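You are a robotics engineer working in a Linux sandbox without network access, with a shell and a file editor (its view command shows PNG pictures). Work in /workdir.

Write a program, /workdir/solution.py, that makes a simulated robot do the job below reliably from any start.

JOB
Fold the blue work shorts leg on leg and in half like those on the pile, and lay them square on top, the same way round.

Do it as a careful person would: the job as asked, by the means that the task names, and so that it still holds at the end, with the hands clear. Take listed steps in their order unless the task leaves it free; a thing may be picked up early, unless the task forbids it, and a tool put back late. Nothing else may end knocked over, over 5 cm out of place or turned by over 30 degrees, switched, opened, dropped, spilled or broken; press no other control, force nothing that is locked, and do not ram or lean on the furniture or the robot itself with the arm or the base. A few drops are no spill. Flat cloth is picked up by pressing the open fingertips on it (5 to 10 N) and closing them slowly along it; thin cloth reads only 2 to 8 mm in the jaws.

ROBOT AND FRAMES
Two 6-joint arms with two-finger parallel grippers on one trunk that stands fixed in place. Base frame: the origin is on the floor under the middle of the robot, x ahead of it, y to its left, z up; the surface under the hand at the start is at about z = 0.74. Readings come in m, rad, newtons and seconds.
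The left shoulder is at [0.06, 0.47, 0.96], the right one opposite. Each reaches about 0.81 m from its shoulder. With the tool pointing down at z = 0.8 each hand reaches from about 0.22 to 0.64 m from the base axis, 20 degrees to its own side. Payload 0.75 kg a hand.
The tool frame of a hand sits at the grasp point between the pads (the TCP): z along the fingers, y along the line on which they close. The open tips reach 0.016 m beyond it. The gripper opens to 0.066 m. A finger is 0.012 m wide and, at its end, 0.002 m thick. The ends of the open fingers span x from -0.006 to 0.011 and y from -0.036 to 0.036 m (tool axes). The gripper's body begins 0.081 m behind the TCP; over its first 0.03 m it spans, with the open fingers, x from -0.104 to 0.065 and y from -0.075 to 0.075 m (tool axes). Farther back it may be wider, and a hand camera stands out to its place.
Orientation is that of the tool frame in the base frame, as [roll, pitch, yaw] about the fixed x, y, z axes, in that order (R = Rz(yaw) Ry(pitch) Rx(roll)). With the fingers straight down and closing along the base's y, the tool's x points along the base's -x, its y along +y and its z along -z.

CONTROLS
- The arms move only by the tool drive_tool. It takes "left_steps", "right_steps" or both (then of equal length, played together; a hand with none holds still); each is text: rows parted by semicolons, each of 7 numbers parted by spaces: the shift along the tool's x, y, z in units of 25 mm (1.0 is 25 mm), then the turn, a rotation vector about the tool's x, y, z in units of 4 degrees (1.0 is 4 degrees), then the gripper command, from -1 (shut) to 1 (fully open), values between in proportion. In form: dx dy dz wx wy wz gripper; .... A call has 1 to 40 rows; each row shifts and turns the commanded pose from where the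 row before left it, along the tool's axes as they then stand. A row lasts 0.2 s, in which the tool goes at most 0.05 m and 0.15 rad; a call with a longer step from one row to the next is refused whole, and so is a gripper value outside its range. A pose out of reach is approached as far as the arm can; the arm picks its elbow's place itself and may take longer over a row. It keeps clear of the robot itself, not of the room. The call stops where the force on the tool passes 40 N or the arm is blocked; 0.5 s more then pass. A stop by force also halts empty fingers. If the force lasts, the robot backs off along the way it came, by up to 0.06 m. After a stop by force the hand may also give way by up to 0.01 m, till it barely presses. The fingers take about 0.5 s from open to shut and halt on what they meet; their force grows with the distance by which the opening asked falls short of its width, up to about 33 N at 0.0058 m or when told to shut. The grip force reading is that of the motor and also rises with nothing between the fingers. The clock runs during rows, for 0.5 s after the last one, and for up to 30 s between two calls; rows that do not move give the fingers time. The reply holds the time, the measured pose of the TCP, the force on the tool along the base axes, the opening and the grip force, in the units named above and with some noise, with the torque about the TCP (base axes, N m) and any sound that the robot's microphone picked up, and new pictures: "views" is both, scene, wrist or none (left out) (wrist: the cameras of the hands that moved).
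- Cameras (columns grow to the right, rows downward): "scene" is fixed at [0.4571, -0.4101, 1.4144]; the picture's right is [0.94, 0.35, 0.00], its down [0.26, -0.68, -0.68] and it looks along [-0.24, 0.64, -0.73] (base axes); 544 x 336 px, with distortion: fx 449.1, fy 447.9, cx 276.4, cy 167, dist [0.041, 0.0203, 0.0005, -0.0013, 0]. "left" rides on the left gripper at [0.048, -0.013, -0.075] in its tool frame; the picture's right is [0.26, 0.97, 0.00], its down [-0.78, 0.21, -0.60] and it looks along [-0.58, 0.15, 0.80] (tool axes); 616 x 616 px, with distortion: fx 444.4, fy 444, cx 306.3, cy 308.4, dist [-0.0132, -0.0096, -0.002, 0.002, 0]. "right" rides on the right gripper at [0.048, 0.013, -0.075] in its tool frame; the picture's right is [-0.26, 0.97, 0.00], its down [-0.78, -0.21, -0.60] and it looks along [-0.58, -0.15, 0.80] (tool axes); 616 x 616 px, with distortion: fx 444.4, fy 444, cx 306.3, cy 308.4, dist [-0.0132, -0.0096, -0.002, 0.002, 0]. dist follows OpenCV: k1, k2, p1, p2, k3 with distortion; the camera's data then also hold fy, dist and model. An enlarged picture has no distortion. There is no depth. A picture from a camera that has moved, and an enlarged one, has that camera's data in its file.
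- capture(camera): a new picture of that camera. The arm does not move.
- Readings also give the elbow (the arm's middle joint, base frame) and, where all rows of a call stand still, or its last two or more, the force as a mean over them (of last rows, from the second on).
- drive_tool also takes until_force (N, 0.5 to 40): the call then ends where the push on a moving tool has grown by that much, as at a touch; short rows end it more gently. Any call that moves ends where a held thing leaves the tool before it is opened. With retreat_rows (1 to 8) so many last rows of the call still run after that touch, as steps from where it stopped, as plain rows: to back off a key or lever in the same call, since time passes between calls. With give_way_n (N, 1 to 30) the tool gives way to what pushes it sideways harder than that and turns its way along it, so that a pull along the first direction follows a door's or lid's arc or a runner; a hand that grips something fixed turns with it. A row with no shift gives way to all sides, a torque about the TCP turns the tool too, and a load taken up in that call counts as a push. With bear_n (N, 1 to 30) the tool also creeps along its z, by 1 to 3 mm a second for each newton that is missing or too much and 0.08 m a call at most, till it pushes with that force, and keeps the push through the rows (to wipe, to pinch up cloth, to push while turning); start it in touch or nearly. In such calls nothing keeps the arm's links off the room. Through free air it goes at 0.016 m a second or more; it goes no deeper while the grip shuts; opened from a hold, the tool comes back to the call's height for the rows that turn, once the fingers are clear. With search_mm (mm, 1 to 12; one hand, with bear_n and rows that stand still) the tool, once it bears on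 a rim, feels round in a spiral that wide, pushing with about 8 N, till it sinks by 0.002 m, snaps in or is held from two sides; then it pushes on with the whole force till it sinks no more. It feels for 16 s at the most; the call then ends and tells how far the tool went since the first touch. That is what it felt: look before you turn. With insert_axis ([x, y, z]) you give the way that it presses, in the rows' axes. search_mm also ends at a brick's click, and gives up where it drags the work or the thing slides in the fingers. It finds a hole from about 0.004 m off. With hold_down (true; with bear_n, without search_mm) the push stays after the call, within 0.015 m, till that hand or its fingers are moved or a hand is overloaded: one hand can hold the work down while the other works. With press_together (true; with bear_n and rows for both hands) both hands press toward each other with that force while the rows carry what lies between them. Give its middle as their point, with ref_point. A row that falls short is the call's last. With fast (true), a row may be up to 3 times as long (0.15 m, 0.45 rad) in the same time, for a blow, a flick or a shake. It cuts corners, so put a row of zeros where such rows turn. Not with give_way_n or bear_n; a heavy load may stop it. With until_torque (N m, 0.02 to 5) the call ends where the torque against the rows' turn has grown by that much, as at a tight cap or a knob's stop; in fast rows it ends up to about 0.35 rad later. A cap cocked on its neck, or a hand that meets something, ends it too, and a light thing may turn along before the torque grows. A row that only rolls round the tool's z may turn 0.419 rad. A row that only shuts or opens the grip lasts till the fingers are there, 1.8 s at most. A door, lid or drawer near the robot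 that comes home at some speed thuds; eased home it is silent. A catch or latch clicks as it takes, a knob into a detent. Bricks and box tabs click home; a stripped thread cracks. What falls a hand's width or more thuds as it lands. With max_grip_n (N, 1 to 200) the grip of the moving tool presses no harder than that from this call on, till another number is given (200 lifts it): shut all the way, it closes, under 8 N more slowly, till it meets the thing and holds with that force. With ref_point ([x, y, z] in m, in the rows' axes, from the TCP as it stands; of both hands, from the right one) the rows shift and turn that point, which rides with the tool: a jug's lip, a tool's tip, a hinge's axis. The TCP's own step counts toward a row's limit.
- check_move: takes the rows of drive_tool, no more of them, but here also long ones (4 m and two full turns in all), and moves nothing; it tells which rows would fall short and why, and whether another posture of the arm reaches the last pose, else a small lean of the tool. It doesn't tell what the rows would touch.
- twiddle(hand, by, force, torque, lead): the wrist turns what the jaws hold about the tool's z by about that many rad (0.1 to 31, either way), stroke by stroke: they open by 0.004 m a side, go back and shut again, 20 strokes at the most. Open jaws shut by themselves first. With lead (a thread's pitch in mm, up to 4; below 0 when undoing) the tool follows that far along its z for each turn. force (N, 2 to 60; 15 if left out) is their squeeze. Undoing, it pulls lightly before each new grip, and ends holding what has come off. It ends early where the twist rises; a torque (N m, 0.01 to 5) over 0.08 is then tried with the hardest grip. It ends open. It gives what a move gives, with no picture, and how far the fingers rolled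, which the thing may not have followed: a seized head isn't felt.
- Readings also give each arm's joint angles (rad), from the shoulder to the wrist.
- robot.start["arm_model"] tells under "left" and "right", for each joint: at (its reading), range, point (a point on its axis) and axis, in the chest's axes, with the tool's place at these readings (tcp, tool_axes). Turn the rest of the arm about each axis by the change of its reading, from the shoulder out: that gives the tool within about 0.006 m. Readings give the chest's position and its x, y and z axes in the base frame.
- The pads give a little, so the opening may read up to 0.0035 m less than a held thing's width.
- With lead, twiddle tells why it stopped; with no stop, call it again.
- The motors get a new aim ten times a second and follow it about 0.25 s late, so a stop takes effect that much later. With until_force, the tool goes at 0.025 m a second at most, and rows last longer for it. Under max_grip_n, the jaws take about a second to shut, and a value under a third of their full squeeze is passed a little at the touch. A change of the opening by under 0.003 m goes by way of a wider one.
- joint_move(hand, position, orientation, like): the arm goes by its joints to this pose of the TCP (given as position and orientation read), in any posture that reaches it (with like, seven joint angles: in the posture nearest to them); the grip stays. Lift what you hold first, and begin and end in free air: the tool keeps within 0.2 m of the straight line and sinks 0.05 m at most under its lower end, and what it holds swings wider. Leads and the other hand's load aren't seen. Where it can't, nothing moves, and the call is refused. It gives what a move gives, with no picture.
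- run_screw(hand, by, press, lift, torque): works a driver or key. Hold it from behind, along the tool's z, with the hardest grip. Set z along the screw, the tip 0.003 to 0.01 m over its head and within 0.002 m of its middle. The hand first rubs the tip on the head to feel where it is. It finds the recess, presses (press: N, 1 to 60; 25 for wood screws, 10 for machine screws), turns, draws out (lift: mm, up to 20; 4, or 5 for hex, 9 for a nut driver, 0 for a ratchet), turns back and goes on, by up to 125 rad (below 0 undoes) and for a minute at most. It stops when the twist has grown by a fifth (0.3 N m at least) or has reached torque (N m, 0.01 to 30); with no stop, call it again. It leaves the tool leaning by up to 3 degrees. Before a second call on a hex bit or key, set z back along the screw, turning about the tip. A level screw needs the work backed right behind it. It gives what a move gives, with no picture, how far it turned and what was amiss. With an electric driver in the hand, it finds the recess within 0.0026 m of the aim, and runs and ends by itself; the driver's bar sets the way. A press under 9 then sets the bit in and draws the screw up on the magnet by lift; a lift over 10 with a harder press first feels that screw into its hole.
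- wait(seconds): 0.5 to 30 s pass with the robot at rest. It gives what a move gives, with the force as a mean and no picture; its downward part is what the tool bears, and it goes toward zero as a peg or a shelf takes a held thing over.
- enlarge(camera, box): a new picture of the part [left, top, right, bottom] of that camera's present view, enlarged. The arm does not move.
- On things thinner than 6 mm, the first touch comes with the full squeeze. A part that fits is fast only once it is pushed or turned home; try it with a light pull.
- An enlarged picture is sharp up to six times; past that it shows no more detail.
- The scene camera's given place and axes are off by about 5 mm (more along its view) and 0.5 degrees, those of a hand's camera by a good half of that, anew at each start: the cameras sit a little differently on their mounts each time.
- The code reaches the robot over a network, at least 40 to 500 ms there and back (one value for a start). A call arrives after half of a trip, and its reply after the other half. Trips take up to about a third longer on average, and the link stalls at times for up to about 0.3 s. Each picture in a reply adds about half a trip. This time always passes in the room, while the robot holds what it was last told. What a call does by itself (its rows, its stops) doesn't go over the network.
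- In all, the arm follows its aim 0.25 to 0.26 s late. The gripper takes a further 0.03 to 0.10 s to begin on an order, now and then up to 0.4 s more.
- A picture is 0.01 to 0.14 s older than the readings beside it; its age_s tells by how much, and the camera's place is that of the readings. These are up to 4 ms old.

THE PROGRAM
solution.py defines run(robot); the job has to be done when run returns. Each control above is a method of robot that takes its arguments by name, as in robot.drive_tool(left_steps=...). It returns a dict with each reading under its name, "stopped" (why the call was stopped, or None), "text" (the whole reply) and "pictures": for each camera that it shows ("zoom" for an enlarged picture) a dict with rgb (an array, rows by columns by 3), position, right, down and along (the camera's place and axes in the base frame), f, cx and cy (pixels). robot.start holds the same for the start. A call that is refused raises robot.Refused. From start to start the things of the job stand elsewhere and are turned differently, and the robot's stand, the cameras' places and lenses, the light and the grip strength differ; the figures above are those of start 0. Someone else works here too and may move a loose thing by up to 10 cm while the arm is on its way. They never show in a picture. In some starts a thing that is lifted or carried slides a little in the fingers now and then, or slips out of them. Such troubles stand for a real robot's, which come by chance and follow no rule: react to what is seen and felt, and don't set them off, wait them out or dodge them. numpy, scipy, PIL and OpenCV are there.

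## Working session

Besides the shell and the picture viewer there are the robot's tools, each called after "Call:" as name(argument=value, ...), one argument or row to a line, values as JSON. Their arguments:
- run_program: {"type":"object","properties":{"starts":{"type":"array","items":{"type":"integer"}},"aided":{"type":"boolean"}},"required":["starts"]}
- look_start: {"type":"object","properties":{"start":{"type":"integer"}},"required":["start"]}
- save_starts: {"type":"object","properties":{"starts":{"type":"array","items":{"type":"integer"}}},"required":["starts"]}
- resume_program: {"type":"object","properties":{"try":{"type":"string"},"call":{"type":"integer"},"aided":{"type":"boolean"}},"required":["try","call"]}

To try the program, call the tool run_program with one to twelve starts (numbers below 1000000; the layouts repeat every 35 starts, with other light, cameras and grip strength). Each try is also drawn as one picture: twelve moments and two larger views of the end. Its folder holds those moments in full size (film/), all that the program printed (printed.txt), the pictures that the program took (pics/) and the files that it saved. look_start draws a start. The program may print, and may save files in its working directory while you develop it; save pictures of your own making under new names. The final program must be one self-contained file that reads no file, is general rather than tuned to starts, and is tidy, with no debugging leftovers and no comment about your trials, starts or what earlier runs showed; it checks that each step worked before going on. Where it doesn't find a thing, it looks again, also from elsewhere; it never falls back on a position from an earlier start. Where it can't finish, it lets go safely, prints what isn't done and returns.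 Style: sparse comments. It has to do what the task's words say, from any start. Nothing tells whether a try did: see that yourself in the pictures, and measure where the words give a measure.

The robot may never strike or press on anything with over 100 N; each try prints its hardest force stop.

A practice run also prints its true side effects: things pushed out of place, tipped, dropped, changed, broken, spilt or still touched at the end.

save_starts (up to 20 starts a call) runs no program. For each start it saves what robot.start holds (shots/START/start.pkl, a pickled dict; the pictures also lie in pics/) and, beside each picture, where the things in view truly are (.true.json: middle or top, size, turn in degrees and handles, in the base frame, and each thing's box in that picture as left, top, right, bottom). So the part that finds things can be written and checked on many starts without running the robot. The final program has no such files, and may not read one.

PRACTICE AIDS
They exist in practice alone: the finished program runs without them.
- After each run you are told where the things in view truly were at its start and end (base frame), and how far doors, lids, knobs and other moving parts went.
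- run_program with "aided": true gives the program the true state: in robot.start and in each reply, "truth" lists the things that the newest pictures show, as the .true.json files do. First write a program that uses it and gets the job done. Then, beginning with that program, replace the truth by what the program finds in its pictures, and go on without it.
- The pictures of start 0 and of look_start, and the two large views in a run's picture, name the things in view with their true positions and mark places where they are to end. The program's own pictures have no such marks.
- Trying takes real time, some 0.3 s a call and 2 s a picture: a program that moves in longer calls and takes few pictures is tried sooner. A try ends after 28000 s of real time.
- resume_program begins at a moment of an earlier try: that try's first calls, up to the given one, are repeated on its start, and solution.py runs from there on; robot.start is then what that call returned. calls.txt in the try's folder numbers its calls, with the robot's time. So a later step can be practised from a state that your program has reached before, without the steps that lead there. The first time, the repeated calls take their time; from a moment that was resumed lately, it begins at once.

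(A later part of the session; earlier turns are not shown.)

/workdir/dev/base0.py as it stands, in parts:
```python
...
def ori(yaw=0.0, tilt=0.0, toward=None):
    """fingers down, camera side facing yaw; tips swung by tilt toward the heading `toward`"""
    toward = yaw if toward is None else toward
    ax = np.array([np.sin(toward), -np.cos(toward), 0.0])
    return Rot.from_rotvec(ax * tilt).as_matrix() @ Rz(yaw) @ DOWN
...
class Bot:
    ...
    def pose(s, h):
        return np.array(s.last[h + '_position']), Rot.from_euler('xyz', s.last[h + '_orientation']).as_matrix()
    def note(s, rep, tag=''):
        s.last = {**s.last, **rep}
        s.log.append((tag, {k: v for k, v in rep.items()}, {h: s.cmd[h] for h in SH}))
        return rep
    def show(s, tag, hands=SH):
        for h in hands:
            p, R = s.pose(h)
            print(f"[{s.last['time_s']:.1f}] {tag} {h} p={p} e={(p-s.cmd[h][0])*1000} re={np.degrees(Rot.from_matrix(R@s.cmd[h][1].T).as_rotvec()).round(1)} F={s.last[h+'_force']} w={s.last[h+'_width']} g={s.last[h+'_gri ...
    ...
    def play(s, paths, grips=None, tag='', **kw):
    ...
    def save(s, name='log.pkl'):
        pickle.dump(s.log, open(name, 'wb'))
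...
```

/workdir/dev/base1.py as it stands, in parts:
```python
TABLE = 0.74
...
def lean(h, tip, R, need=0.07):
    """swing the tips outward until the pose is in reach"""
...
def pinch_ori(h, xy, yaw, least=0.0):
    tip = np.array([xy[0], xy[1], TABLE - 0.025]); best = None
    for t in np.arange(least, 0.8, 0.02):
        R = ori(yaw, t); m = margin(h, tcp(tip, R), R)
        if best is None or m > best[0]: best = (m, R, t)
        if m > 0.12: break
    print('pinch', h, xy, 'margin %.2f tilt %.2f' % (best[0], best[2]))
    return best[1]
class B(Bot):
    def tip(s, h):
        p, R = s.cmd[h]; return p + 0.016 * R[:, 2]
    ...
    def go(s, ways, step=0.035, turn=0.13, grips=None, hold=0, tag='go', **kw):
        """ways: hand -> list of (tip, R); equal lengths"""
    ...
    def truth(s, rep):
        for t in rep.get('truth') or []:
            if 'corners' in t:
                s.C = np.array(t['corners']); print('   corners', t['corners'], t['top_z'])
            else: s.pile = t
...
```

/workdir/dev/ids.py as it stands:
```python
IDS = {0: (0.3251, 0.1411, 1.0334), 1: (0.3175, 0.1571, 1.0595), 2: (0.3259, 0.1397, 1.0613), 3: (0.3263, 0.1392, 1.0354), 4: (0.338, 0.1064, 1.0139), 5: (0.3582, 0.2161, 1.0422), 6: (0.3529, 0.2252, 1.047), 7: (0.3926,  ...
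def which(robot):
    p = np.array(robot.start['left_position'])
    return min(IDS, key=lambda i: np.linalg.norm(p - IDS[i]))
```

View /workdir/pics/m.png

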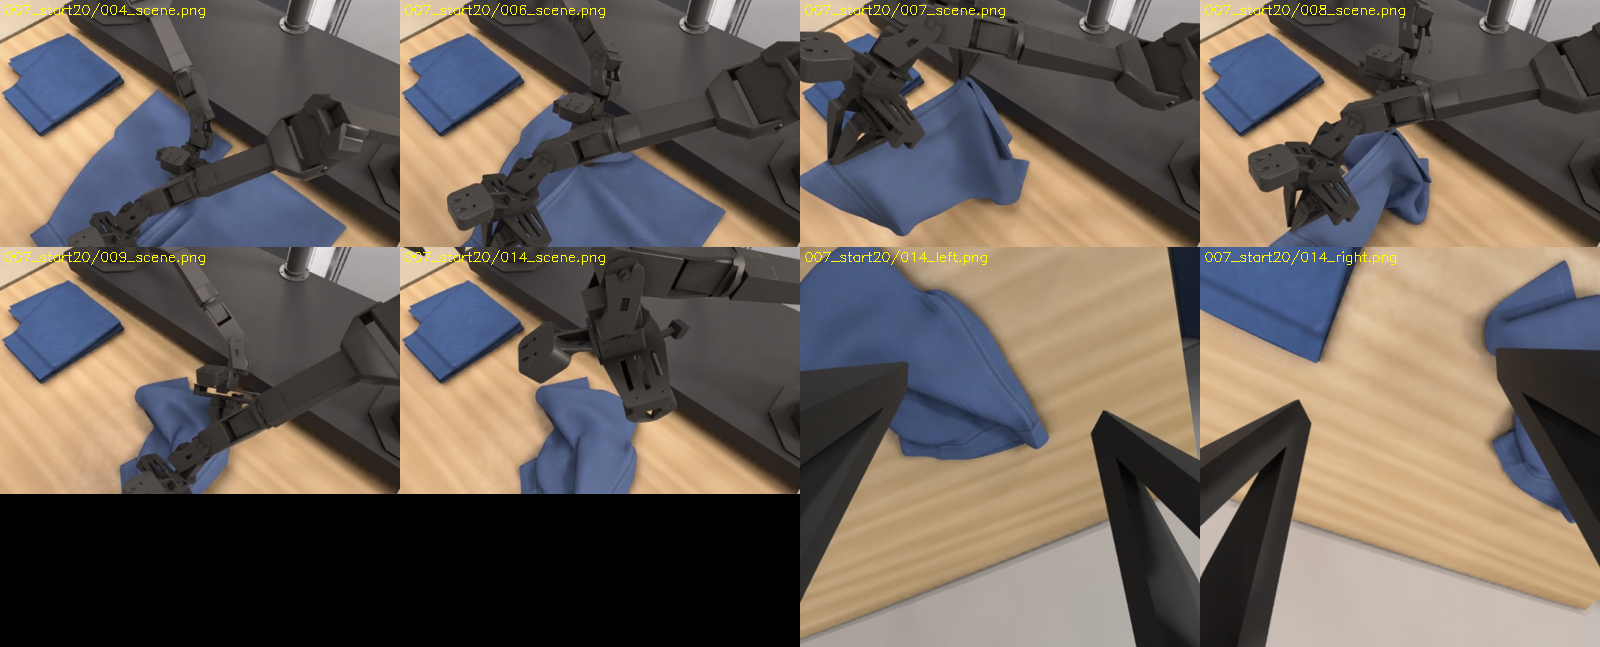

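```bash
cd /workdir/dev && cat > e5.py <<'EOF'
def run(robot):
    b = B(robot); t0 = time.time(); me = which(robot); b.truth(robot.start); b.note(robot.start, 'start')
    b.truth = lambda rep: None
    try: exp(b, me)
    finally:
        print('real', time.time() - t0)
        for _, rep, _ in b.log:
            for p in rep.get('pictures', {}).values(): p['rgb'] = cv2.imencode('.png', p['rgb'])[1]
        b.save()
def exp(b, me):
    xc, yc = (b.C[0][0] + b.C[1][0]) / 2, (b.C[0][1] + b.C[3][1]) / 2
    poses = [(0.36, 0.2, 1.08, -0.7, -0.25), (0.33, 0.3, 1.05, -1.4, 0.0), (0.3, 0.15, 1.0, 0.0, -0.1), (0.5, 0.15, 1.02, 0.0, -0.35), (0.6, 0.2, 0.98, -1.2, 0.0), (0.6, 0.2, 0.95, -2.0, 0.1),
             (0.45, 0.2, 0.92, -1.57, 0.0), (0.28, 0.28, 0.92, -0.8, 0.1), (0.3, 0.14, 0.92, -0.5, 0.3), (0.35, 0.12, 0.95, 0.5, -0.1), (0.5, 0.18, 0.9, -0.5, -0.1)]
    for x, y, z, a, t in poses:
        g = {}
        for h, s in (('left', 1), ('right', -1)):
            p = [x, s * y, z]; g[h] = [(p, lean(h, p, ori(s * a, t), 0.1))]
        b.go(g, step=0.048, views='wrist', tag='cal', hold=1)
    rng = np.random.default_rng(me)
    for k, (u, v, a) in enumerate([(-0.12, 0.2, -1.57), (0.13, 0.15, -1.2), (-0.05, 0.2, -0.8), (0.1, 0.16, -0.4), (-0.1, 0.2, -1.2)]):
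        force = (7, 10, 14)[(k + me) % 3]; spots = {}
        for h, s in (('left', 1), ('right', -1)):
            xy = (xc + u, yc + s * v); R = pinch_ori(h, xy, s * a, rng.choice([0, 0.3]))
            spots[h] = (xy, R)
        z = TABLE
        b.go({h: [([*xy, z + 0.12], R)] for h, (xy, R) in spots.items()}, grips={h: 1 for h in spots}, step=0.048, views='wrist', tag='cal')
        b.go({h: [([*xy, z + 0.012], R), ([*xy, z - 0.002], R)] for h, (xy, R) in spots.items()}, step=0.04, tag='hover')
        print('TORQUE free', b.last['left_torque'], b.last['right_torque'])
        b.play({h: [b.cmd[h]] * 2 for h in spots}, tag='press', bear_n=force, views='wrist'); b.show('press')
        print('TORQUE press', b.last['left_torque'], b.last['right_torque'])
        G = list(np.linspace(1, -1, 9)[1:]) + [-1]
        b.play({h: [b.cmd[h]] * len(G) for h in spots}, {h: G for h in spots}, tag='pinch', bear_n=force); b.show('pinch')
        print('RESULT', me, k, force, b.last['left_width'], b.last['right_width'])
        b.play({h: [b.cmd[h]] * 2 for h in spots}, {h: [0.5] * 2 for h in spots}, tag='open')
        b.go({h: [(b.tip(h) + [0, 0, 0.1], R)] for h, (xy, R) in spots.items()}, step=0.045, tag='up', grips={h: 1 for h in spots})
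        for h in spots:
            p, R = b.cmd[h]; d = (b.pose(h)[0][2] + 0.008 - p[2]) / R[2, 2]
            b.cmd[h] = (p + d * R[:, 2], R); print('   crept', h, round(d, 4))
EOF
cat base0.py base1.py ids.py e5.py > ../solution.py
```

```text
(no output)
```

Call:
run_program(
  starts=[0,2,3,4,10,13,16,17,21,22],
  aided=true,
)

```text
start 0: the program ran to its end; ended at 109 s after 41 calls; force stops 0; side effects: none; picture: runs/008_start0/film.png
truly, at the start (base frame, m): blue work shorts middle [0.418, -0.01, 0.743]
truly, at the end (base frame, m): blue work shorts middle [0.428, -0.002, 0.743]
1.3  0. ] F=[-4.2, 2.4, 3.1] w=0.066 g=0.0 stop=None
[82.4] press right p=[ 0.525  -0.1632  0.7606] e=[5.5 6.8 6.6] re=[ 1.2 -0.9  0.1] F=[-0.2, -1.1, 3.1] w=0.0658 g=0.2 stop=None
TORQUE press [0.09, 0.14, 0.01] [-0.12, 0.11, 0.03]
[87.0] pinch left p=[0.5274 0.1366 0.7588] e=[  7.9 -13.4   4.8] re=[-2.  -1.9  0.1] F=[-5.2, 2.5, 6.8] w=0.0032 g=28.0 stop=None
[87.0] pinch right p=[ 0.5259 -0.1567  0.7578] e=[ 6.4 13.3  3.8] re=[ 2.  -1.8  0.2] F=[3.4, 4.3, 11.9] w=0.0038 g=33.0 stop=None
RESULT 0 3 7 0.0032 0.0038
[90.2] up left p=[0.5204 0.1504 0.8258] e=[  0.9   0.4 -28.2] re=[0.3 0.9 0.3] F=[0.0, 1.0, -3.7] w=0.066 g=0.0 stop=None
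[90.2] up right p=[ 0.5142 -0.1653  0.8217] e=[ -5.3   4.7 -32.3] re=[-0.2  1.4  0.4] F=[-1.2, 1.0, -3.9] w=0.0657 g=0.0 stop=None
   crept left 0.0202
   crept right 0.0243
pinch left (np.float64(0.3195), np.float64(0.19)) margin 0.46 tilt 0.00
pinch right (np.float64(0.3195), np.float64(-0.21000000000000002)) margin 0.03 tilt 0.30
[92.5] cal left p=[0.324  0.1867 0.8807] e=[ 4.5 -3.3  4.7] re=[-0.1 -0.5  0.5] F=[3.8, -4.4, -0.4] w=0.066 g=0.1 stop=None
[92.5] cal right p=[ 0.321  -0.2101  0.8813] e=[3.2133 4.307  6.0146] re=[ 0.3 -0.1 -0.5] F=[4.5, 3.5, -2.2] w=0.0657 g=0.0 stop=None
[94.4] hover left p=[0.3288 0.181  0.7697] e=[ 9.3 -9.  15.7] re=[-1.4 -1.6  0.2] F=[-0.3, -0.7, 1.9] w=0.066 g=0.1 stop=None
[94.4] hover right p=[ 0.3249 -0.2054  0.7717] e=[ 7.1133  9.007  18.4146] re=[ 1.5 -1.5  0. ] F=[1.6, 0.0, 2.8] w=0.0657 g=0.1 stop=None
TORQUE free [0.1, 0.12, 0.06] [-0.04, 0.15, 0.07]
[95.6] press left p=[0.329  0.1812 0.7601] e=[ 9.5 -8.8  6.1] re=[-1.4 -1.6  0.2] F=[-0.3, -0.1, 1.9] w=0.066 g=0.0 stop=None
[95.6] press right p=[ 0.3234 -0.2061  0.7628] e=[5.6133 8.307  9.5146] re=[ 1.2 -1.1 -0. ] F=[-1.3, -1.4, 3.5] w=0.0657 g=0.0 stop=None
TORQUE press [0.06, 0.13, 0.04] [-0.04, 0.15, 0.07]
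[105.6] pinch left p=[0.3325 0.1797 0.7584] e=[ 13.  -10.3   4.4] re=[-1.9 -2.1  0.1] F=[-2.1, 2.7, 11.2] w=0.0033 g=27.7 stop=None
[105.6] pinch right p=[ 0.3275 -0.1993  0.7584] e=[ 9.7133 15.107   5.1146] re=[ 2.  -1.7 -0. ] F=[-3.3, -3.7, 13.6] w=0.0076 g=3.5 stop=None
RESULT 0 4 10 0.0033 0.0076
[108.6] up left p=[0.3233 0.1905 0.8371] e=[  3.8   0.5 -16.9] re=[ 0.1 -0.3  0.4] F=[0.6, 0.7, -4.0] w=0.066 g=0.2 stop=None
[108.6] up right p=[ 0.3192 -0.2098  0.837 ] e=[  1.4133   4.607  -16.2854] re=[ 0.1  0.2 -0. ] F=[-1.2, -1.1, -4.8] w=0.066 g=0.1 stop=None
   crept left 0.0089
   crept right 0.0087
real 943.8966991901398

start 2: the program ran to its end; ended at 106 s after 41 calls; force stops 0; side effects: none; picture: runs/008_start2/film.png
truly, at the start (base frame, m): blue work shorts middle [0.418, -0.01, 0.743]
truly, at the end (base frame, m): blue work shorts middle [0.413, -0.01, 0.743]; folded work shorts middle [0.43, -0.568, 0.748], turned -108.0 degrees; folded work shorts middle [0.44, -0.582, 0.764], turned -106.0 degrees
-0.6 -0.8 -0.2] F=[-3.9, 2.6, 8.4] w=0.0658 g=0.0 stop=None
[80.2] press right p=[ 0.5265 -0.1648  0.7587] e=[7.  5.2 4.7] re=[ 0.9 -0.8 -0. ] F=[-2.6, -2.9, 11.8] w=0.0654 g=0.5 stop=None
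TORQUE press [0.03, 0.23, -0.08] [-0.37, 0.1, -0.07]
[88.1] pinch left p=[0.5224 0.1373 0.7589] e=[  2.9 -12.7   4.9] re=[-1.8 -1.5 -0.2] F=[-3.5, -2.3, 16.4] w=0.0073 g=5.4 stop=None
[88.1] pinch right p=[ 0.5289 -0.1604  0.7584] e=[9.4 9.6 4.4] re=[ 1.5 -1.7 -0. ] F=[-2.1, 0.1, 15.2] w=0.0075 g=5.9 stop=None
RESULT 2 3 14 0.0073 0.0075
[90.5] up left p=[0.5133 0.1545 0.8165] e=[ -6.2   4.5 -37.5] re=[1.2 2.  0.3] F=[-1.3, 1.9, -3.8] w=0.0657 g=0.0 stop=None
[90.5] up right p=[ 0.5165 -0.1699  0.8163] e=[ -3.    0.1 -37.7] re=[-1.   2.   0.1] F=[-2.0, 0.2, -4.0] w=0.0657 g=0.0 stop=None
   crept left 0.0295
   crept right 0.0297
pinch left (np.float64(0.3195), np.float64(0.19)) margin 0.46 tilt 0.00
pinch right (np.float64(0.3195), np.float64(-0.21000000000000002)) margin 0.03 tilt 0.30
[92.5] cal left p=[0.3205 0.1892 0.8832] e=[ 1.  -0.8  7.2] re=[0.7 0.8 0.7] F=[5.5, -5.1, -0.9] w=0.0657 g=0.1 stop=None
[92.5] cal right p=[ 0.3228 -0.2145  0.8835] e=[ 5.0133 -0.093   8.2146] re=[-0.6  0.6 -0. ] F=[4.3, 4.1, -0.8] w=0.0657 g=0.0 stop=None
[93.9] hover left p=[0.3234 0.1851 0.7754] e=[ 3.9 -4.9 21.4] re=[-0.7 -0.7  0.3] F=[1.0, -0.4, 3.1] w=0.0657 g=0.1 stop=None
[93.9] hover right p=[ 0.3234 -0.2099  0.7723] e=[ 5.6133  4.507  19.0146] re=[ 0.7 -0.7  0.2] F=[2.2, 0.5, 3.5] w=0.0657 g=0.0 stop=None
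TORQUE free [0.06, 0.12, 0.03] [0.0, 0.13, 0.09]
[94.9] press left p=[0.3234 0.1849 0.7684] e=[ 3.9 -5.1 14.4] re=[-0.8 -0.7  0.3] F=[1.1, -1.4, 2.8] w=0.0657 g=0.1 stop=None
[94.9] press right p=[ 0.3223 -0.2108  0.7658] e=[ 4.5133  3.607  12.5146] re=[ 0.5 -0.4  0.2] F=[-0.6, -0.9, 1.7] w=0.0657 g=0.1 stop=None
TORQUE press [0.12, 0.08, 0.01] [-0.06, 0.15, 0.06]
[103.0] pinch left p=[0.3233 0.1845 0.7591] e=[ 3.8 -5.5  5.1] re=[-1.  -0.8  0.3] F=[-2.7, 0.5, 9.3] w=0.0001 g=2.8 stop=None
[103.0] pinch right p=[ 0.3241 -0.206   0.7605] e=[6.3133 8.407  7.2146] re=[ 0.9 -0.9  0.1] F=[-3.8, -3.2, 9.1] w=0.0023 g=16.0 stop=None
RESULT 2 4 7 0.0001 0.0023
[105.6] up left p=[0.3174 0.1931 0.8393] e=[ -2.1   3.1 -14.7] re=[1.2 0.8 0.1] F=[-0.1, 0.8, -2.9] w=0.066 g=0.0 stop=None
[105.6] up right p=[ 0.3165 -0.2119  0.8433] e=[-1.2867  2.507  -9.9854] re=[-0.5  0.7  0. ] F=[-0.6, -1.0, -3.6] w=0.0663 g=0.0 stop=None
   crept left 0.0067
   crept right 0.0021
real 956.6746652126312

start 3: the program ran to its end; ended at 100 s after 41 calls; force stops 0; side effects: none; picture: runs/008_start3/film.png
truly, at the start (base frame, m): blue work shorts middle [0.418, -0.01, 0.743]
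truly, at the end (base frame, m): blue work shorts middle [0.428, -0.011, 0.743]; folded work shorts middle [0.435, -0.514, 0.748], turned -106.0 degrees; folded work shorts middle [0.447, -0.527, 0.764], turned -103.0 degrees
.5146] re=[-0.4 -0.3 -0. ] F=[-6.0, 4.6, 5.9] w=0.0658 g=0.0 stop=None
[72.4] press right p=[ 0.5201 -0.1662  0.7585] e=[4.9551 5.6413 5.2146] re=[ 0.4 -0.1  0.1] F=[-5.9, -4.2, 5.7] w=0.0659 g=0.2 stop=None
TORQUE press [0.17, 0.11, 0.07] [-0.18, 0.16, -0.04]
[81.8] pinch left p=[0.5211 0.1447 0.7577] e=[ 5.9551 -7.1413  4.4146] re=[-1.4 -1.  -0.1] F=[-1.9, -1.0, 9.7] w=0.0032 g=33.4 stop=None
[81.8] pinch right p=[ 0.5252 -0.16    0.7584] e=[10.0551 11.8413  5.1146] re=[ 1.3 -1.1  0.2] F=[-2.8, 0.9, 10.4] w=0.0067 g=3.2 stop=None
RESULT 3 3 7 0.0032 0.0067
[84.3] up left p=[0.5115 0.1552 0.8234] e=[ -3.6449   3.3587 -29.8854] re=[ 1.1  1.6 -0. ] F=[-1.5, 0.2, -3.0] w=0.066 g=0.0 stop=None
[84.3] up right p=[ 0.5161 -0.1704  0.8247] e=[  0.9551   1.4413 -28.5854] re=[-1.1  1.7  0.1] F=[-0.3, -1.0, -3.6] w=0.0656 g=0.1 stop=None
   crept left 0.0229
   crept right 0.0215
pinch left (np.float64(0.3195), np.float64(0.19)) margin 0.46 tilt 0.00
pinch right (np.float64(0.3195), np.float64(-0.21000000000000002)) margin 0.43 tilt 0.00
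[86.3] cal left p=[0.3198 0.1922 0.8815] e=[0.3 2.2 5.5] re=[0.5 0.1 0.7] F=[4.8, -5.0, -1.8] w=0.066 g=0.1 stop=None
[86.3] cal right p=[ 0.3241 -0.2089  0.8814] e=[4.6 1.1 5.4] re=[-0.2  0.1 -0.5] F=[4.6, 5.5, -1.7] w=0.0656 g=0.0 stop=None
[87.8] hover left p=[0.3201 0.1903 0.7722] e=[ 0.6  0.3 18.2] re=[-0.6 -0.6  0.1] F=[2.2, -0.9, 2.0] w=0.066 g=0.0 stop=None
[87.8] hover right p=[ 0.3245 -0.2059  0.7714] e=[ 5.   4.1 17.4] re=[ 0.7 -0.7 -0.1] F=[2.0, 0.7, 2.0] w=0.0656 g=0.0 stop=None
TORQUE free [0.15, 0.06, -0.02] [-0.14, 0.12, 0.06]
[88.7] press left p=[0.3202 0.1905 0.7631] e=[0.7 0.5 9.1] re=[-0.6 -0.6 -0. ] F=[0.9, -0.8, 2.1] w=0.066 g=0.0 stop=None
[88.7] press right p=[ 0.3244 -0.2056  0.7623] e=[4.9 4.4 8.3] re=[ 0.7 -0.6 -0.1] F=[-0.1, 0.0, 2.4] w=0.0656 g=0.1 stop=None
TORQUE press [0.13, 0.06, -0.04] [-0.16, 0.11, 0.0]
[96.4] pinch left p=[0.3218 0.1886 0.757 ] e=[ 2.3 -1.4  3. ] re=[-1.  -1.2  0.1] F=[-1.9, 3.5, 11.5] w=0.0064 g=8.1 stop=None
[96.4] pinch right p=[ 0.3244 -0.2033  0.7591] e=[4.9 6.7 5.1] re=[ 1.1 -0.9  0.1] F=[-1.7, -1.5, 12.3] w=0.0074 g=4.8 stop=None
RESULT 3 4 10 0.0064 0.0074
[99.5] up left p=[0.313  0.1973 0.8375] e=[ -6.5   7.3 -16.5] re=[1.2 0.8 0.3] F=[-1.1, 1.0, -2.6] w=0.0659 g=0.0 stop=None
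[99.5] up right p=[ 0.3176 -0.2121  0.84  ] e=[ -1.9  -2.1 -14. ] re=[-0.8  0.8  0.1] F=[-0.2, -1.7, -4.3] w=0.0659 g=0.0 stop=None
   crept left 0.0085
   crept right 0.006
real 895.9733066558838

start 4: the program ran to its end; ended at 110 s after 41 calls; force stops 0; side effects: none; picture: runs/008_start4/film.png
truly, at the start (base frame, m): blue work shorts middle [0.418, -0.01, 0.743]
truly, at the end (base frame, m): blue work shorts middle [0.43, -0.007, 0.743]; folded work shorts middle [0.359, -0.528, 0.748], turned -75.0 degrees; folded work shorts middle [0.38, -0.532, 0.764], turned -72.0 degrees
.9, 3.4, 4.8] w=0.0662 g=0.0 stop=None
[81.3] press right p=[ 0.5221 -0.1701  0.7601] e=[ 2.6 -0.1  6.1] re=[ 0.4 -0.4  0.1] F=[-1.4, -0.6, 6.0] w=0.0659 g=0.0 stop=None
TORQUE press [0.17, 0.14, 0.04] [0.04, 0.2, 0.05]
[90.2] pinch left p=[0.5279 0.1491 0.7631] e=[12.7551 -2.7413  9.8146] re=[-3.1 -4.   0.2] F=[-4.3, 2.3, 10.8] w=0.0074 g=5.1 stop=None
[90.2] pinch right p=[ 0.5234 -0.1648  0.759 ] e=[3.9 5.2 5. ] re=[ 1.3 -1.3  0.1] F=[-7.3, -2.0, 10.7] w=0.0078 g=4.5 stop=None
RESULT 4 3 10 0.0074 0.0078
[93.7] up left p=[0.5154 0.1609 0.8278] e=[  0.2551   9.0587 -25.4854] re=[-1.1 -1.3 -0. ] F=[4.1, -2.2, -2.6] w=0.0658 g=0.1 stop=None
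[93.7] up right p=[ 0.5168 -0.1775  0.8212] e=[ -2.7  -7.5 -32.8] re=[-1.   1.9 -0.2] F=[-0.2, -1.1, -3.8] w=0.0654 g=0.0 stop=None
   crept left 0.0183
   crept right 0.0248
pinch left (np.float64(0.3195), np.float64(0.19)) margin 0.46 tilt 0.00
pinch right (np.float64(0.3195), np.float64(-0.21000000000000002)) margin 0.03 tilt 0.30
[95.9] cal left p=[0.3201 0.1998 0.8675] e=[ 0.6  9.8 -8.5] re=[-1.5 -2.4  0.6] F=[4.8, -4.6, -1.8] w=0.0658 g=0.0 stop=None
[95.9] cal right p=[ 0.3221 -0.2171  0.8855] e=[ 4.3133 -2.693  10.2146] re=[-0.8  0.7 -0.4] F=[4.9, 3.3, -1.1] w=0.0654 g=0.0 stop=None
[97.7] hover left p=[0.3228 0.1958 0.7607] e=[3.3 5.8 6.7] re=[-2.5 -3.1  0. ] F=[-4.7, 5.0, 16.3] w=0.0658 g=0.0 stop=None
[97.7] hover right p=[ 0.322  -0.2135  0.7739] e=[ 4.2133  0.907  20.6146] re=[ 0.5 -0.7  0. ] F=[2.0, 0.9, 1.9] w=0.0654 g=0.1 stop=None
TORQUE free [0.07, 0.71, -0.1] [-0.04, 0.13, 0.06]
[99.1] press left p=[0.3231 0.1955 0.7608] e=[3.6 5.5 6.8] re=[-2.6 -3.3 -0. ] F=[-4.3, 2.9, 14.4] w=0.0659 g=0.3 stop=None
[99.1] press right p=[ 0.321  -0.2144  0.7626] e=[3.2133 0.007  9.3146] re=[ 0.2 -0.3 -0.4] F=[-2.8, -3.1, 6.5] w=0.0654 g=0.1 stop=None
TORQUE press [0.09, 0.64, -0.12] [0.01, 0.24, 0.13]
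[107.7] pinch left p=[0.3272 0.1931 0.7603] e=[7.7 3.1 6.3] re=[-3.  -3.7  0.1] F=[-4.2, 3.6, 15.3] w=0.0071 g=5.1 stop=None
[107.7] pinch right p=[ 0.3246 -0.2069  0.7615] e=[6.8133 7.507  8.2146] re=[ 1.1 -1.1 -0.2] F=[-5.9, -4.5, 18.5] w=0.0074 g=5.4 stop=None
RESULT 4 4 14 0.0071 0.0074
[110.3] up left p=[0.3132 0.2062 0.8377] e=[ -6.3  16.2 -16.3] re=[-1.2 -2.   0.4] F=[1.0, 0.0, -4.1] w=0.0658 g=0.1 stop=None
[110.3] up right p=[ 0.3166 -0.2168  0.8397] e=[ -1.1867  -2.393  -13.5854] re=[-0.7  1.1 -0.1] F=[-0.8, 0.1, -4.6] w=0.0657 g=0.0 stop=None
   crept left 0.0083
   crept right 0.0058
real 1053.7058010101318

start 10: the program ran to its end; ended at 93 s after 41 calls; force stops 0; side effects: none; picture: runs/008_start10/film.png
truly, at the start (base frame, m): blue work shorts middle [0.418, -0.01, 0.743]
truly, at the end (base frame, m): blue work shorts middle [0.434, -0.011, 0.743]; folded work shorts middle [0.402, -0.56, 0.748], turned -80.0 degrees; folded work shorts middle [0.419, -0.563, 0.764], turned -78.0 degrees
 e=[ 17.7551 -23.8413   6.6146] re=[-3.  -3.3 -0.4] F=[-8.3, 3.3, 13.1] w=0.0035 g=32.9 stop=None
[77.6] pinch right p=[ 0.5337 -0.1478  0.7582] e=[14.2 22.2  4.2] re=[ 3.4 -3.2  0. ] F=[-3.9, -1.0, 11.5] w=0.0032 g=33.2 stop=None
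RESULT 10 3 10 0.0035 0.0032
[80.4] up left p=[0.5209 0.1399 0.821 ] e=[  5.7551 -11.9413 -32.2854] re=[-0.5 -0.3  0. ] F=[0.6, -0.8, -2.9] w=0.0656 g=0.0 stop=None
[80.4] up right p=[ 0.519  -0.1573  0.8186] e=[ -0.5  12.7 -35.4] re=[ 0.9 -0.3  0.8] F=[3.9, 2.5, -3.4] w=0.066 g=0.1 stop=None
   crept left 0.0254
   crept right 0.0274
pinch left (np.float64(0.3195), np.float64(0.19)) margin 0.06 tilt 0.30
pinch right (np.float64(0.3195), np.float64(-0.21000000000000002)) margin 0.03 tilt 0.30
[82.6] cal left p=[0.3221 0.1853 0.8726] e=[ 4.3133 -9.107  -2.6854] re=[-1.  -1.5  0.1] F=[5.9, -4.2, -0.8] w=0.0656 g=0.1 stop=None
[82.6] cal right p=[ 0.3228 -0.2061  0.8758] e=[5.0133 8.307  0.5146] re=[ 1.  -1.3 -0.1] F=[4.3, 2.9, -1.5] w=0.066 g=0.0 stop=None
[84.7] hover left p=[0.3263 0.1798 0.7619] e=[  8.5133 -14.607    8.6146] re=[-2.3 -2.5 -0.6] F=[0.6, -0.7, 3.2] w=0.0656 g=0.0 stop=None
[84.7] hover right p=[ 0.3285 -0.1987  0.7652] e=[10.7133 15.707  11.9146] re=[ 2.4 -2.3  0.4] F=[0.1, 0.1, 3.2] w=0.066 g=0.0 stop=None
TORQUE free [0.05, 0.18, -0.07] [-0.06, 0.15, 0.09]
[85.9] press left p=[0.3283 0.1767 0.7608] e=[ 10.5133 -17.707    7.5146] re=[-2.9 -2.8  0.1] F=[-5.9, 7.2, 21.8] w=0.0657 g=0.6 stop=None
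[85.9] press right p=[ 0.3306 -0.1964  0.7601] e=[12.8133 18.007   6.8146] re=[ 2.8 -2.5 -0. ] F=[-6.0, -5.7, 15.5] w=0.066 g=0.0 stop=None
TORQUE press [-0.07, 0.84, -0.25] [0.06, 0.69, 0.21]
[89.8] pinch left p=[0.3301 0.174  0.7606] e=[ 12.3133 -20.407    7.3146] re=[-3.5 -3.3 -0.3] F=[-0.6, 1.4, 5.4] w=0.0063 g=2.0 stop=stopped in row 7 (right hand): the held thing left the tool; the commanded pose is now the measured one
[89.8] pinch right p=[ 0.3339 -0.1919  0.7593] e=[16.1133 22.507   6.0146] re=[ 3.3 -3.4  0.4] F=[1.2, -1.0, 5.6] w=0.0089 g=0.0 stop=stopped in row 7 (right hand): the held thing left the tool; the commanded pose is now the measured one
RESULT 10 4 14 0.0063 0.0089
[93.0] up left p=[0.32   0.1833 0.8482] e=[  2.2133 -11.107   -5.0854] re=[-2.3 -2.2 -0. ] F=[-0.8, 1.4, -3.3] w=0.0661 g=0.0 stop=None
[93.0] up right p=[ 0.3242 -0.2006  0.8468] e=[ 6.4133 13.807  -6.4854] re=[ 2.4 -2.3  0.5] F=[-1.1, 0.0, -3.8] w=0.0659 g=0.0 stop=None
   crept left -0.0031
   crept right -0.0016
real 743.7703981399536

start 13: the program ran to its end; ended at 109 s after 41 calls; force stops 0; side effects: none; picture: runs/008_start13/film.png
truly, at the start (base frame, m): blue work shorts middle [0.418, -0.01, 0.743]; folded work shorts middle [0.397, -0.579, 0.764], turned -99.0 degrees
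truly, at the end (base frame, m): blue work shorts middle [0.433, -0.009, 0.743]
None
TORQUE press [-0.11, 0.39, -0.09] [-0.2, 0.21, -0.01]
[83.6] pinch left p=[0.5207 0.1437 0.7636] e=[ 5.5551 -8.1413 10.3146] re=[-1.4 -1.7 -0.6] F=[0.0, -0.3, 4.1] w=0.0197 g=0.1 stop=stopped in row 6 (right hand): the held thing left the tool; the commanded pose is now the measured one
[83.6] pinch right p=[ 0.5247 -0.1653  0.758 ] e=[5.2 4.7 4. ] re=[ 1.  -1.5  0.3] F=[1.4, 2.1, 5.3] w=0.019 g=0.0 stop=stopped in row 6 (right hand): the held thing left the tool; the commanded pose is now the measured one
RESULT 13 3 10 0.0197 0.019
[87.0] up left p=[0.5145 0.1507 0.8448] e=[-0.6449 -1.1413 -8.4854] re=[-0.3 -0.3 -0.3] F=[-0.8, 0.8, -3.2] w=0.0661 g=0.1 stop=None
[87.0] up right p=[ 0.518  -0.1703  0.8388] e=[ -1.5  -0.3 -15.2] re=[-0.2 -0.1  0.4] F=[-0.9, 0.0, -2.2] w=0.0658 g=0.1 stop=None
   crept left 0.0005
   crept right 0.0072
pinch left (np.float64(0.3195), np.float64(0.19)) margin 0.46 tilt 0.00
pinch right (np.float64(0.3195), np.float64(-0.21000000000000002)) margin 0.43 tilt 0.00
[89.0] cal left p=[0.3252 0.1863 0.8752] e=[ 5.7 -3.7 -0.8] re=[-0.9 -1.9 -0. ] F=[4.0, -5.1, -2.5] w=0.0661 g=0.1 stop=None
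[89.0] cal right p=[ 0.3236 -0.2106  0.8772] e=[ 4.1 -0.6  1.2] re=[ 0.3 -1.2 -0.3] F=[5.1, 4.1, -1.6] w=0.0658 g=0.1 stop=None
[90.7] hover left p=[0.3295 0.1806 0.7642] e=[10.  -9.4 10.2] re=[-1.7 -2.7 -0.4] F=[0.1, 1.4, 1.7] w=0.0661 g=0.0 stop=None
[90.7] hover right p=[ 0.329  -0.2036  0.7695] e=[ 9.5  6.4 15.5] re=[ 1.7 -2.6  0.1] F=[1.3, 1.1, 2.3] w=0.0658 g=0.1 stop=None
TORQUE free [0.1, 0.1, 0.0] [-0.13, 0.16, -0.02]
[91.7] press left p=[0.3311 0.1795 0.7607] e=[ 11.6 -10.5   6.7] re=[-2.1 -3.1 -0.6] F=[-4.9, 6.0, 22.2] w=0.0661 g=0.1 stop=None
[91.7] press right p=[ 0.3289 -0.2034  0.7589] e=[9.4 6.6 4.9] re=[ 1.6 -2.6  0.1] F=[-1.6, -2.7, 10.2] w=0.0658 g=0.0 stop=None
TORQUE press [0.21, 0.87, -0.15] [-0.11, 0.42, 0.02]
[105.1] pinch left p=[0.3308 0.1765 0.7594] e=[ 11.3 -13.5   5.4] re=[-2.5 -3.2 -0.5] F=[-3.8, 1.8, 16.1] w=0.0069 g=7.4 stop=None
[105.1] pinch right p=[ 0.331  -0.2006  0.7581] e=[11.5  9.4  4.1] re=[ 2.1 -3.2  0.2] F=[-3.5, -2.0, 16.9] w=0.0068 g=5.5 stop=None
RESULT 13 4 14 0.0069 0.0068
[108.5] up left p=[0.3218 0.1879 0.8366] e=[  2.3  -2.1 -17.4] re=[-0.2 -1.  -0.3] F=[0.4, 0.4, -4.3] w=0.0659 g=0.0 stop=None
[108.5] up right p=[ 0.3197 -0.2115  0.8361] e=[  0.2  -1.5 -17.9] re=[ 0.1 -1.   0.1] F=[-0.5, -0.6, -4.3] w=0.0661 g=0.0 stop=None
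   crept left 0.0094
   crept right 0.0099
real 924.4798777103424

start 16: the program ran to its end; ended at 118 s after 41 calls; force stops 0; side effects: none; picture: runs/008_start16/film.png
truly, at the start (base frame, m): blue work shorts middle [0.418, -0.01, 0.743]; folded work shorts middle [0.448, -0.563, 0.764], turned -105.0 degrees; folded work shorts middle [0.436, -0.549, 0.748], turned -107.0 degrees
truly, at the end (base frame, m): blue work shorts middle [0.433, -0.01, 0.743]; folded work shorts middle [0.436, -0.549, 0.748], turned -107.0 degrees; folded work shorts middle [0.448, -0.563, 0.764], turned -105.0 degrees
] w=0.0658 g=0.0 stop=None
[81.8] press right p=[ 0.5241 -0.1702  0.7589] e=[ 4.6 -0.2  4.9] re=[ 0.3 -1.   0.3] F=[-0.3, -0.9, 5.8] w=0.0654 g=0.0 stop=None
TORQUE press [0.31, 0.18, 0.09] [-0.23, 0.15, -0.04]
[91.2] pinch left p=[0.5275 0.1451 0.76  ] e=[12.3551 -6.7413  6.7146] re=[-1.2 -1.7 -0.2] F=[-5.9, 1.9, 13.0] w=0.0081 g=5.4 stop=None
[91.2] pinch right p=[ 0.5258 -0.1652  0.7562] e=[6.3 4.8 2.2] re=[ 1.  -1.6 -0. ] F=[-5.5, -2.7, 12.3] w=0.0068 g=7.4 stop=None
RESULT 16 3 10 0.0081 0.0068
[96.0] up left p=[0.5174 0.1547 0.8199] e=[  2.2551   2.8587 -33.3854] re=[ 1.1  1.6 -0.1] F=[-0.5, 0.2, -3.8] w=0.0661 g=0.1 stop=None
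[96.0] up right p=[ 0.5154 -0.1733  0.8187] e=[ -4.1  -3.3 -35.3] re=[-1.2  1.5  0.3] F=[-0.5, 0.5, -2.8] w=0.0658 g=0.0 stop=None
   crept left 0.0266
   crept right 0.0273
pinch left (np.float64(0.3195), np.float64(0.19)) margin 0.46 tilt 0.00
pinch right (np.float64(0.3195), np.float64(-0.21000000000000002)) margin 0.03 tilt 0.30
[98.3] cal left p=[0.3226 0.1931 0.8818] e=[3.1 3.1 5.8] re=[ 0.1 -0.   0.5] F=[3.9, -5.0, -1.8] w=0.0661 g=0.1 stop=None
[98.3] cal right p=[ 0.3204 -0.2166  0.8813] e=[ 2.6133 -2.193   6.0146] re=[-0.8  0.2 -0.4] F=[4.5, 3.0, -1.1] w=0.0658 g=0.1 stop=None
[100.4] hover left p=[0.323  0.1912 0.7741] e=[ 3.5  1.2 20.1] re=[-0.9 -1.1  0.3] F=[0.5, -0.8, 2.0] w=0.0661 g=0.1 stop=None
[100.4] hover right p=[ 0.3226 -0.2136  0.7725] e=[ 4.8133  0.807  19.2146] re=[ 0.4 -1.   0.2] F=[1.9, 0.3, 1.9] w=0.0658 g=0.1 stop=None
TORQUE free [0.16, 0.14, 0.01] [-0.08, 0.12, 0.06]
[101.7] press left p=[0.323  0.1913 0.762 ] e=[3.5 1.3 8. ] re=[-0.8 -1.   0.3] F=[1.1, -1.3, 2.6] w=0.0661 g=0.0 stop=None
[101.7] press right p=[ 0.3207 -0.215   0.7599] e=[ 2.9133 -0.593   6.6146] re=[-0.1 -0.5  0.2] F=[-3.6, -3.3, 3.3] w=0.0658 g=0.1 stop=None
TORQUE press [0.15, 0.13, -0.02] [-0.03, 0.16, 0.08]
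[114.7] pinch left p=[0.3256 0.1891 0.7574] e=[ 6.1 -0.9  3.4] re=[-1.1 -1.6  0.2] F=[-1.5, 3.3, 16.4] w=0.0062 g=4.4 stop=None
[114.7] pinch right p=[ 0.3279 -0.2056  0.7573] e=[10.1133  8.807   4.0146] re=[ 1.4 -2.   0.3] F=[-3.5, -3.8, 15.7] w=0.0054 g=3.6 stop=None
RESULT 16 4 14 0.0062 0.0054
[117.8] up left p=[0.3162 0.198  0.8334] e=[ -3.3   8.  -20.6] re=[0.9 0.6 0.3] F=[-0.3, 1.3, -3.9] w=0.0661 g=0.1 stop=None
[117.8] up right p=[ 0.318  -0.2145  0.8356] e=[  0.2133  -0.093  -17.6854] re=[-0.8  0.4 -0.2] F=[-0.3, -0.3, -4.2] w=0.066 g=0.0 stop=None
   crept left 0.0126
   crept right 0.0101
real 988.814692735672

start 17: the program ran to its end; ended at 92 s after 41 calls; force stops 0; side effects: none; picture: runs/008_start17/film.png
truly, at the start (base frame, m): blue work shorts middle [0.418, -0.01, 0.743]; folded work shorts middle [0.427, -0.542, 0.764], turned -97.0 degrees; folded work shorts middle [0.41, -0.533, 0.748], turned -100.0 degrees
truly, at the end (base frame, m): blue work shorts middle [0.427, -0.007, 0.743]
=0.0 stop=None
TORQUE press [0.31, 0.17, 0.11] [-0.23, 0.14, -0.01]
[78.2] pinch left p=[0.5336 0.1373 0.7593] e=[ 18.4551 -14.5413   6.0146] re=[-3.1 -3.   0.7] F=[-5.7, 4.5, 16.5] w=0.0075 g=8.1 stop=None
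[78.2] pinch right p=[ 0.5354 -0.159   0.7563] e=[15.9 11.   2.3] re=[ 2.6 -3.1 -0.3] F=[-4.5, -2.9, 16.1] w=0.0035 g=33.0 stop=None
RESULT 17 3 14 0.0075 0.0035
[80.8] up left p=[0.5211 0.1485 0.8151] e=[  5.9551  -3.3413 -38.1854] re=[-0.7  0.5  0.2] F=[2.7, -1.3, -3.3] w=0.0656 g=0.1 stop=None
[80.8] up right p=[ 0.5191 -0.1662  0.8159] e=[ -0.4   3.8 -38.1] re=[0.6 0.1 0.3] F=[6.0, 3.1, -2.7] w=0.066 g=0.1 stop=None
   crept left 0.0316
   crept right 0.0301
pinch left (np.float64(0.3195), np.float64(0.19)) margin 0.46 tilt 0.00
pinch right (np.float64(0.3195), np.float64(-0.21000000000000002)) margin 0.43 tilt 0.00
[82.7] cal left p=[0.3225 0.1872 0.876 ] e=[ 3.  -2.8  0. ] re=[-1.2 -0.9  0.8] F=[4.1, -4.7, -2.4] w=0.0656 g=0.2 stop=None
[82.7] cal right p=[ 0.3271 -0.2066  0.8761] e=[7.6 3.4 0.1] re=[ 0.4 -0.8 -0.8] F=[5.4, 4.0, -0.9] w=0.066 g=0.1 stop=None
[84.2] hover left p=[0.3262 0.184  0.7678] e=[ 6.7 -6.  13.8] re=[-2.1 -1.8  0.5] F=[1.5, -0.9, 1.6] w=0.0656 g=0.1 stop=None
[84.2] hover right p=[ 0.3322 -0.2009  0.7661] e=[12.7  9.1 12.1] re=[ 1.7 -2.  -0.3] F=[0.4, 0.6, 2.8] w=0.066 g=0.0 stop=None
TORQUE free [0.13, 0.07, -0.04] [-0.1, 0.16, -0.02]
[85.2] press left p=[0.3261 0.1837 0.7614] e=[ 6.6 -6.3  7.4] re=[-2.1 -1.8  0.5] F=[1.9, -0.6, 1.1] w=0.0656 g=0.0 stop=None
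[85.2] press right p=[ 0.3322 -0.2012  0.7597] e=[12.7  8.8  5.7] re=[ 1.7 -2.  -0.3] F=[0.9, 1.1, 3.5] w=0.066 g=0.0 stop=None
TORQUE press [0.14, 0.07, 0.01] [-0.14, 0.21, -0.04]
[89.2] pinch left p=[0.3272 0.1823 0.7571] e=[ 7.7 -7.7  3.1] re=[-2.4 -2.2  0.3] F=[0.3, 0.9, 3.2] w=0.0151 g=1.1 stop=stopped in row 6 (right hand): the held thing left the tool; the commanded pose is now the measured one
[89.2] pinch right p=[ 0.3347 -0.1993  0.7579] e=[15.2 10.7  3.9] re=[ 2.3 -2.7 -0.2] F=[-0.8, -0.9, 5.0] w=0.0159 g=0.0 stop=stopped in row 6 (right hand): the held thing left the tool; the commanded pose is now the measured one
RESULT 17 4 7 0.0151 0.0159
[91.6] up left p=[0.3182 0.1913 0.8466] e=[-1.3  1.3 -7.4] re=[-1.3 -1.1  0.1] F=[-0.5, 0.0, -4.2] w=0.0661 g=0.0 stop=None
[91.6] up right p=[ 0.3259 -0.208   0.8501] e=[ 6.4  2.  -3.9] re=[ 1.  -1.7 -0.3] F=[-0.9, -1.3, -4.1] w=0.0654 g=0.1 stop=None
   crept left -0.0006
   crept right -0.0041
real 805.2212233543396

start 21: the program ran to its end; ended at 116 s after 41 calls; force stops 0; side effects: none; picture: runs/008_start21/film.png
truly, at the start (base frame, m): blue work shorts middle [0.418, -0.01, 0.743]
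truly, at the end (base frame, m): blue work shorts middle [0.43, -0.008, 0.743]; folded work shorts middle [0.343, -0.57, 0.748], turned -76.0 degrees; folded work shorts middle [0.364, -0.574, 0.764], turned -73.0 degrees
] F=[0.0, -1.0, 2.9] w=0.0659 g=0.0 stop=None
[86.2] press right p=[ 0.5239 -0.1689  0.7607] e=[4.4 1.1 6.7] re=[ 0.6 -0.5  0.1] F=[-2.3, -1.9, 5.2] w=0.0663 g=0.1 stop=None
TORQUE press [0.13, 0.19, -0.02] [-0.01, 0.23, 0.02]
[95.2] pinch left p=[0.5254 0.1473 0.7573] e=[ 5.9 -2.7  3.3] re=[-1.1 -1.4  0.1] F=[-5.2, 2.4, 9.1] w=0.0024 g=22.0 stop=None
[95.2] pinch right p=[ 0.5241 -0.1647  0.7593] e=[4.6 5.3 5.3] re=[ 1.1 -0.7  0.4] F=[-6.8, -2.7, 9.7] w=0.0022 g=24.9 stop=None
RESULT 21 3 7 0.0024 0.0022
[98.3] up left p=[0.5158 0.1546 0.8195] e=[ -3.7   4.6 -34.5] re=[ 1.1  2.  -0.3] F=[-1.0, 1.0, -3.9] w=0.066 g=0.0 stop=None
[98.3] up right p=[ 0.5174 -0.1753  0.8237] e=[ -2.1  -5.3 -30.3] re=[-1.2  1.8 -0.3] F=[-1.5, -0.2, -3.0] w=0.0659 g=0.0 stop=None
   crept left 0.0265
   crept right 0.0223
pinch left (np.float64(0.3195), np.float64(0.19)) margin 0.46 tilt 0.00
pinch right (np.float64(0.3195), np.float64(-0.21000000000000002)) margin 0.03 tilt 0.30
[100.7] cal left p=[0.3223 0.1934 0.8844] e=[2.8 3.4 8.4] re=[0.9 0.7 0.4] F=[4.8, -5.6, -0.2] w=0.066 g=0.0 stop=None
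[100.7] cal right p=[ 0.3226 -0.2163  0.8834] e=[ 4.8133 -1.893   8.1146] re=[-0.8  0.4 -0.1] F=[5.6, 3.5, -1.8] w=0.0659 g=0.0 stop=None
[102.8] hover left p=[0.3247 0.1902 0.7762] e=[ 5.2  0.2 22.2] re=[-0.7 -0.8  0.3] F=[2.3, -1.6, 2.0] w=0.066 g=0.0 stop=None
[102.8] hover right p=[ 0.3239 -0.212   0.7736] e=[ 6.1133  2.407  20.3146] re=[ 0.5 -0.9  0.3] F=[1.9, 1.6, 2.1] w=0.0659 g=0.0 stop=None
TORQUE free [0.13, 0.11, -0.04] [-0.05, 0.12, 0.07]
[104.0] press left p=[0.3249 0.1902 0.767 ] e=[ 5.4  0.2 13. ] re=[-0.7 -0.8  0.3] F=[2.4, -0.7, 3.7] w=0.066 g=0.1 stop=None
[104.0] press right p=[ 0.3229 -0.213   0.7654] e=[ 5.1133  1.407  12.1146] re=[ 0.4 -0.5  0.1] F=[-1.3, -1.8, 3.2] w=0.0659 g=0.1 stop=None
TORQUE press [0.17, 0.13, -0.01] [-0.05, 0.12, 0.05]
[113.0] pinch left p=[0.3258 0.1882 0.7571] e=[ 6.3 -1.8  3.1] re=[-1.  -1.4 -0.1] F=[0.1, 1.5, 12.9] w=0.0023 g=20.7 stop=None
[113.0] pinch right p=[ 0.326  -0.2088  0.7617] e=[8.2133 5.607  8.4146] re=[ 1.1 -1.2 -0.1] F=[-4.1, -3.4, 12.2] w=0.0064 g=3.7 stop=None
RESULT 21 4 10 0.0023 0.0064
[116.2] up left p=[0.3159 0.1959 0.8345] e=[ -3.6   5.9 -19.5] re=[ 1.2  1.  -0.3] F=[-0.7, -0.2, -4.5] w=0.0658 g=0.0 stop=None
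[116.2] up right p=[ 0.3181 -0.2164  0.8426] e=[  0.3133  -1.993  -10.6854] re=[-0.7  0.8  0.1] F=[-0.5, -1.5, -4.2] w=0.0658 g=0.1 stop=None
   crept left 0.0115
   crept right 0.0028
real 1038.423877954483

start 22: the program ran to its end; ended at 108 s after 41 calls; force stops 0; side effects: none; picture: runs/008_start22/film.png
truly, at the start (base frame, m): blue work shorts middle [0.418, -0.01, 0.743]
truly, at the end (base frame, m): blue work shorts middle [0.421, -0.016, 0.743]
, 3.5, 2.3] w=0.0661 g=0.1 stop=None
[74.8] press right p=[ 0.5257 -0.1627  0.7621] e=[10.5551  9.1413  8.8146] re=[ 1.3 -1.9  0.2] F=[-6.0, -3.4, 1.9] w=0.066 g=0.1 stop=None
TORQUE press [0.18, 0.14, -0.04] [-0.06, 0.16, -0.04]
[88.5] pinch left p=[0.5406 0.1345 0.7567] e=[ 21.1 -15.5   2.7] re=[-2.8 -3.9  0.5] F=[-0.4, -0.3, 11.7] w=0.0087 g=14.0 stop=None
[88.5] pinch right p=[ 0.5403 -0.1564  0.7599] e=[25.1551 15.4413  6.6146] re=[ 2.3 -3.7  0.2] F=[-5.1, -3.6, 13.9] w=0.0063 g=3.3 stop=None
RESULT 22 3 10 0.0087 0.0063
[92.5] up left p=[0.5269 0.1434 0.8181] e=[  7.4  -6.6 -35.9] re=[-0.6 -0.5  0.3] F=[0.5, -0.8, -2.7] w=0.0659 g=0.1 stop=None
[92.5] up right p=[ 0.5269 -0.1635  0.8251] e=[ 11.7551   8.3413 -28.1854] re=[ 0.4 -1.  -0.2] F=[2.6, 1.2, -3.8] w=0.0661 g=0.0 stop=None
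   crept left 0.0279
   crept right 0.0211
pinch left (np.float64(0.3195), np.float64(0.19)) margin 0.46 tilt 0.00
pinch right (np.float64(0.3195), np.float64(-0.21000000000000002)) margin 0.43 tilt 0.00
[94.4] cal left p=[0.3301 0.184  0.8729] e=[10.6 -6.  -3.1] re=[-0.8 -1.8  0.8] F=[4.9, -3.8, -1.3] w=0.0659 g=0.1 stop=None
[94.4] cal right p=[ 0.33   -0.2022  0.8706] e=[10.5  7.8 -5.4] re=[ 0.9 -2.  -0.3] F=[4.6, 3.9, -1.6] w=0.0661 g=0.0 stop=None
[95.9] hover left p=[0.3335 0.1765 0.7662] e=[ 14.  -13.5  12.2] re=[-2.1 -3.1  0.3] F=[0.2, -0.4, 3.0] w=0.0659 g=0.1 stop=None
[95.9] hover right p=[ 0.3319 -0.1992  0.7609] e=[12.4 10.8  6.9] re=[ 1.7 -2.7  0.1] F=[0.0, -0.6, 2.6] w=0.0661 g=0.0 stop=None
TORQUE free [0.09, 0.18, 0.04] [-0.11, 0.12, -0.07]
[96.8] press left p=[0.3342 0.1756 0.7575] e=[ 14.7 -14.4   3.5] re=[-2.4 -3.3  0.3] F=[-2.2, 3.6, 12.2] w=0.0659 g=0.0 stop=None
[96.8] press right p=[ 0.3338 -0.1975  0.7578] e=[14.3 12.5  3.8] re=[ 2.2 -3.2  0.2] F=[-7.0, -6.1, 23.7] w=0.0662 g=0.0 stop=None
TORQUE press [0.06, 0.48, -0.03] [-0.14, 0.98, 0.13]
[105.1] pinch left p=[0.3356 0.172  0.757 ] e=[ 16.1 -18.    3. ] re=[-2.8 -3.8  0.3] F=[-4.9, 3.0, 16.1] w=0.0074 g=5.3 stop=None
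[105.1] pinch right p=[ 0.3358 -0.1961  0.7576] e=[16.3 13.9  3.6] re=[ 2.6 -3.4 -0.2] F=[-3.3, -2.9, 17.9] w=0.0086 g=13.5 stop=None
RESULT 22 4 14 0.0074 0.0086
[108.2] up left p=[0.3233 0.1854 0.8301] e=[  3.8  -4.6 -23.9] re=[-0.4 -1.9  0.2] F=[0.0, 0.2, -3.5] w=0.066 g=0.1 stop=None
[108.2] up right p=[ 0.3258 -0.2077  0.8343] e=[  6.3   2.3 -19.7] re=[ 0.5 -1.5 -0.1] F=[-1.2, -0.7, -4.4] w=0.066 g=0.1 stop=None
   crept left 0.0159
   crept right 0.0117
real 1000.1328513622284
```

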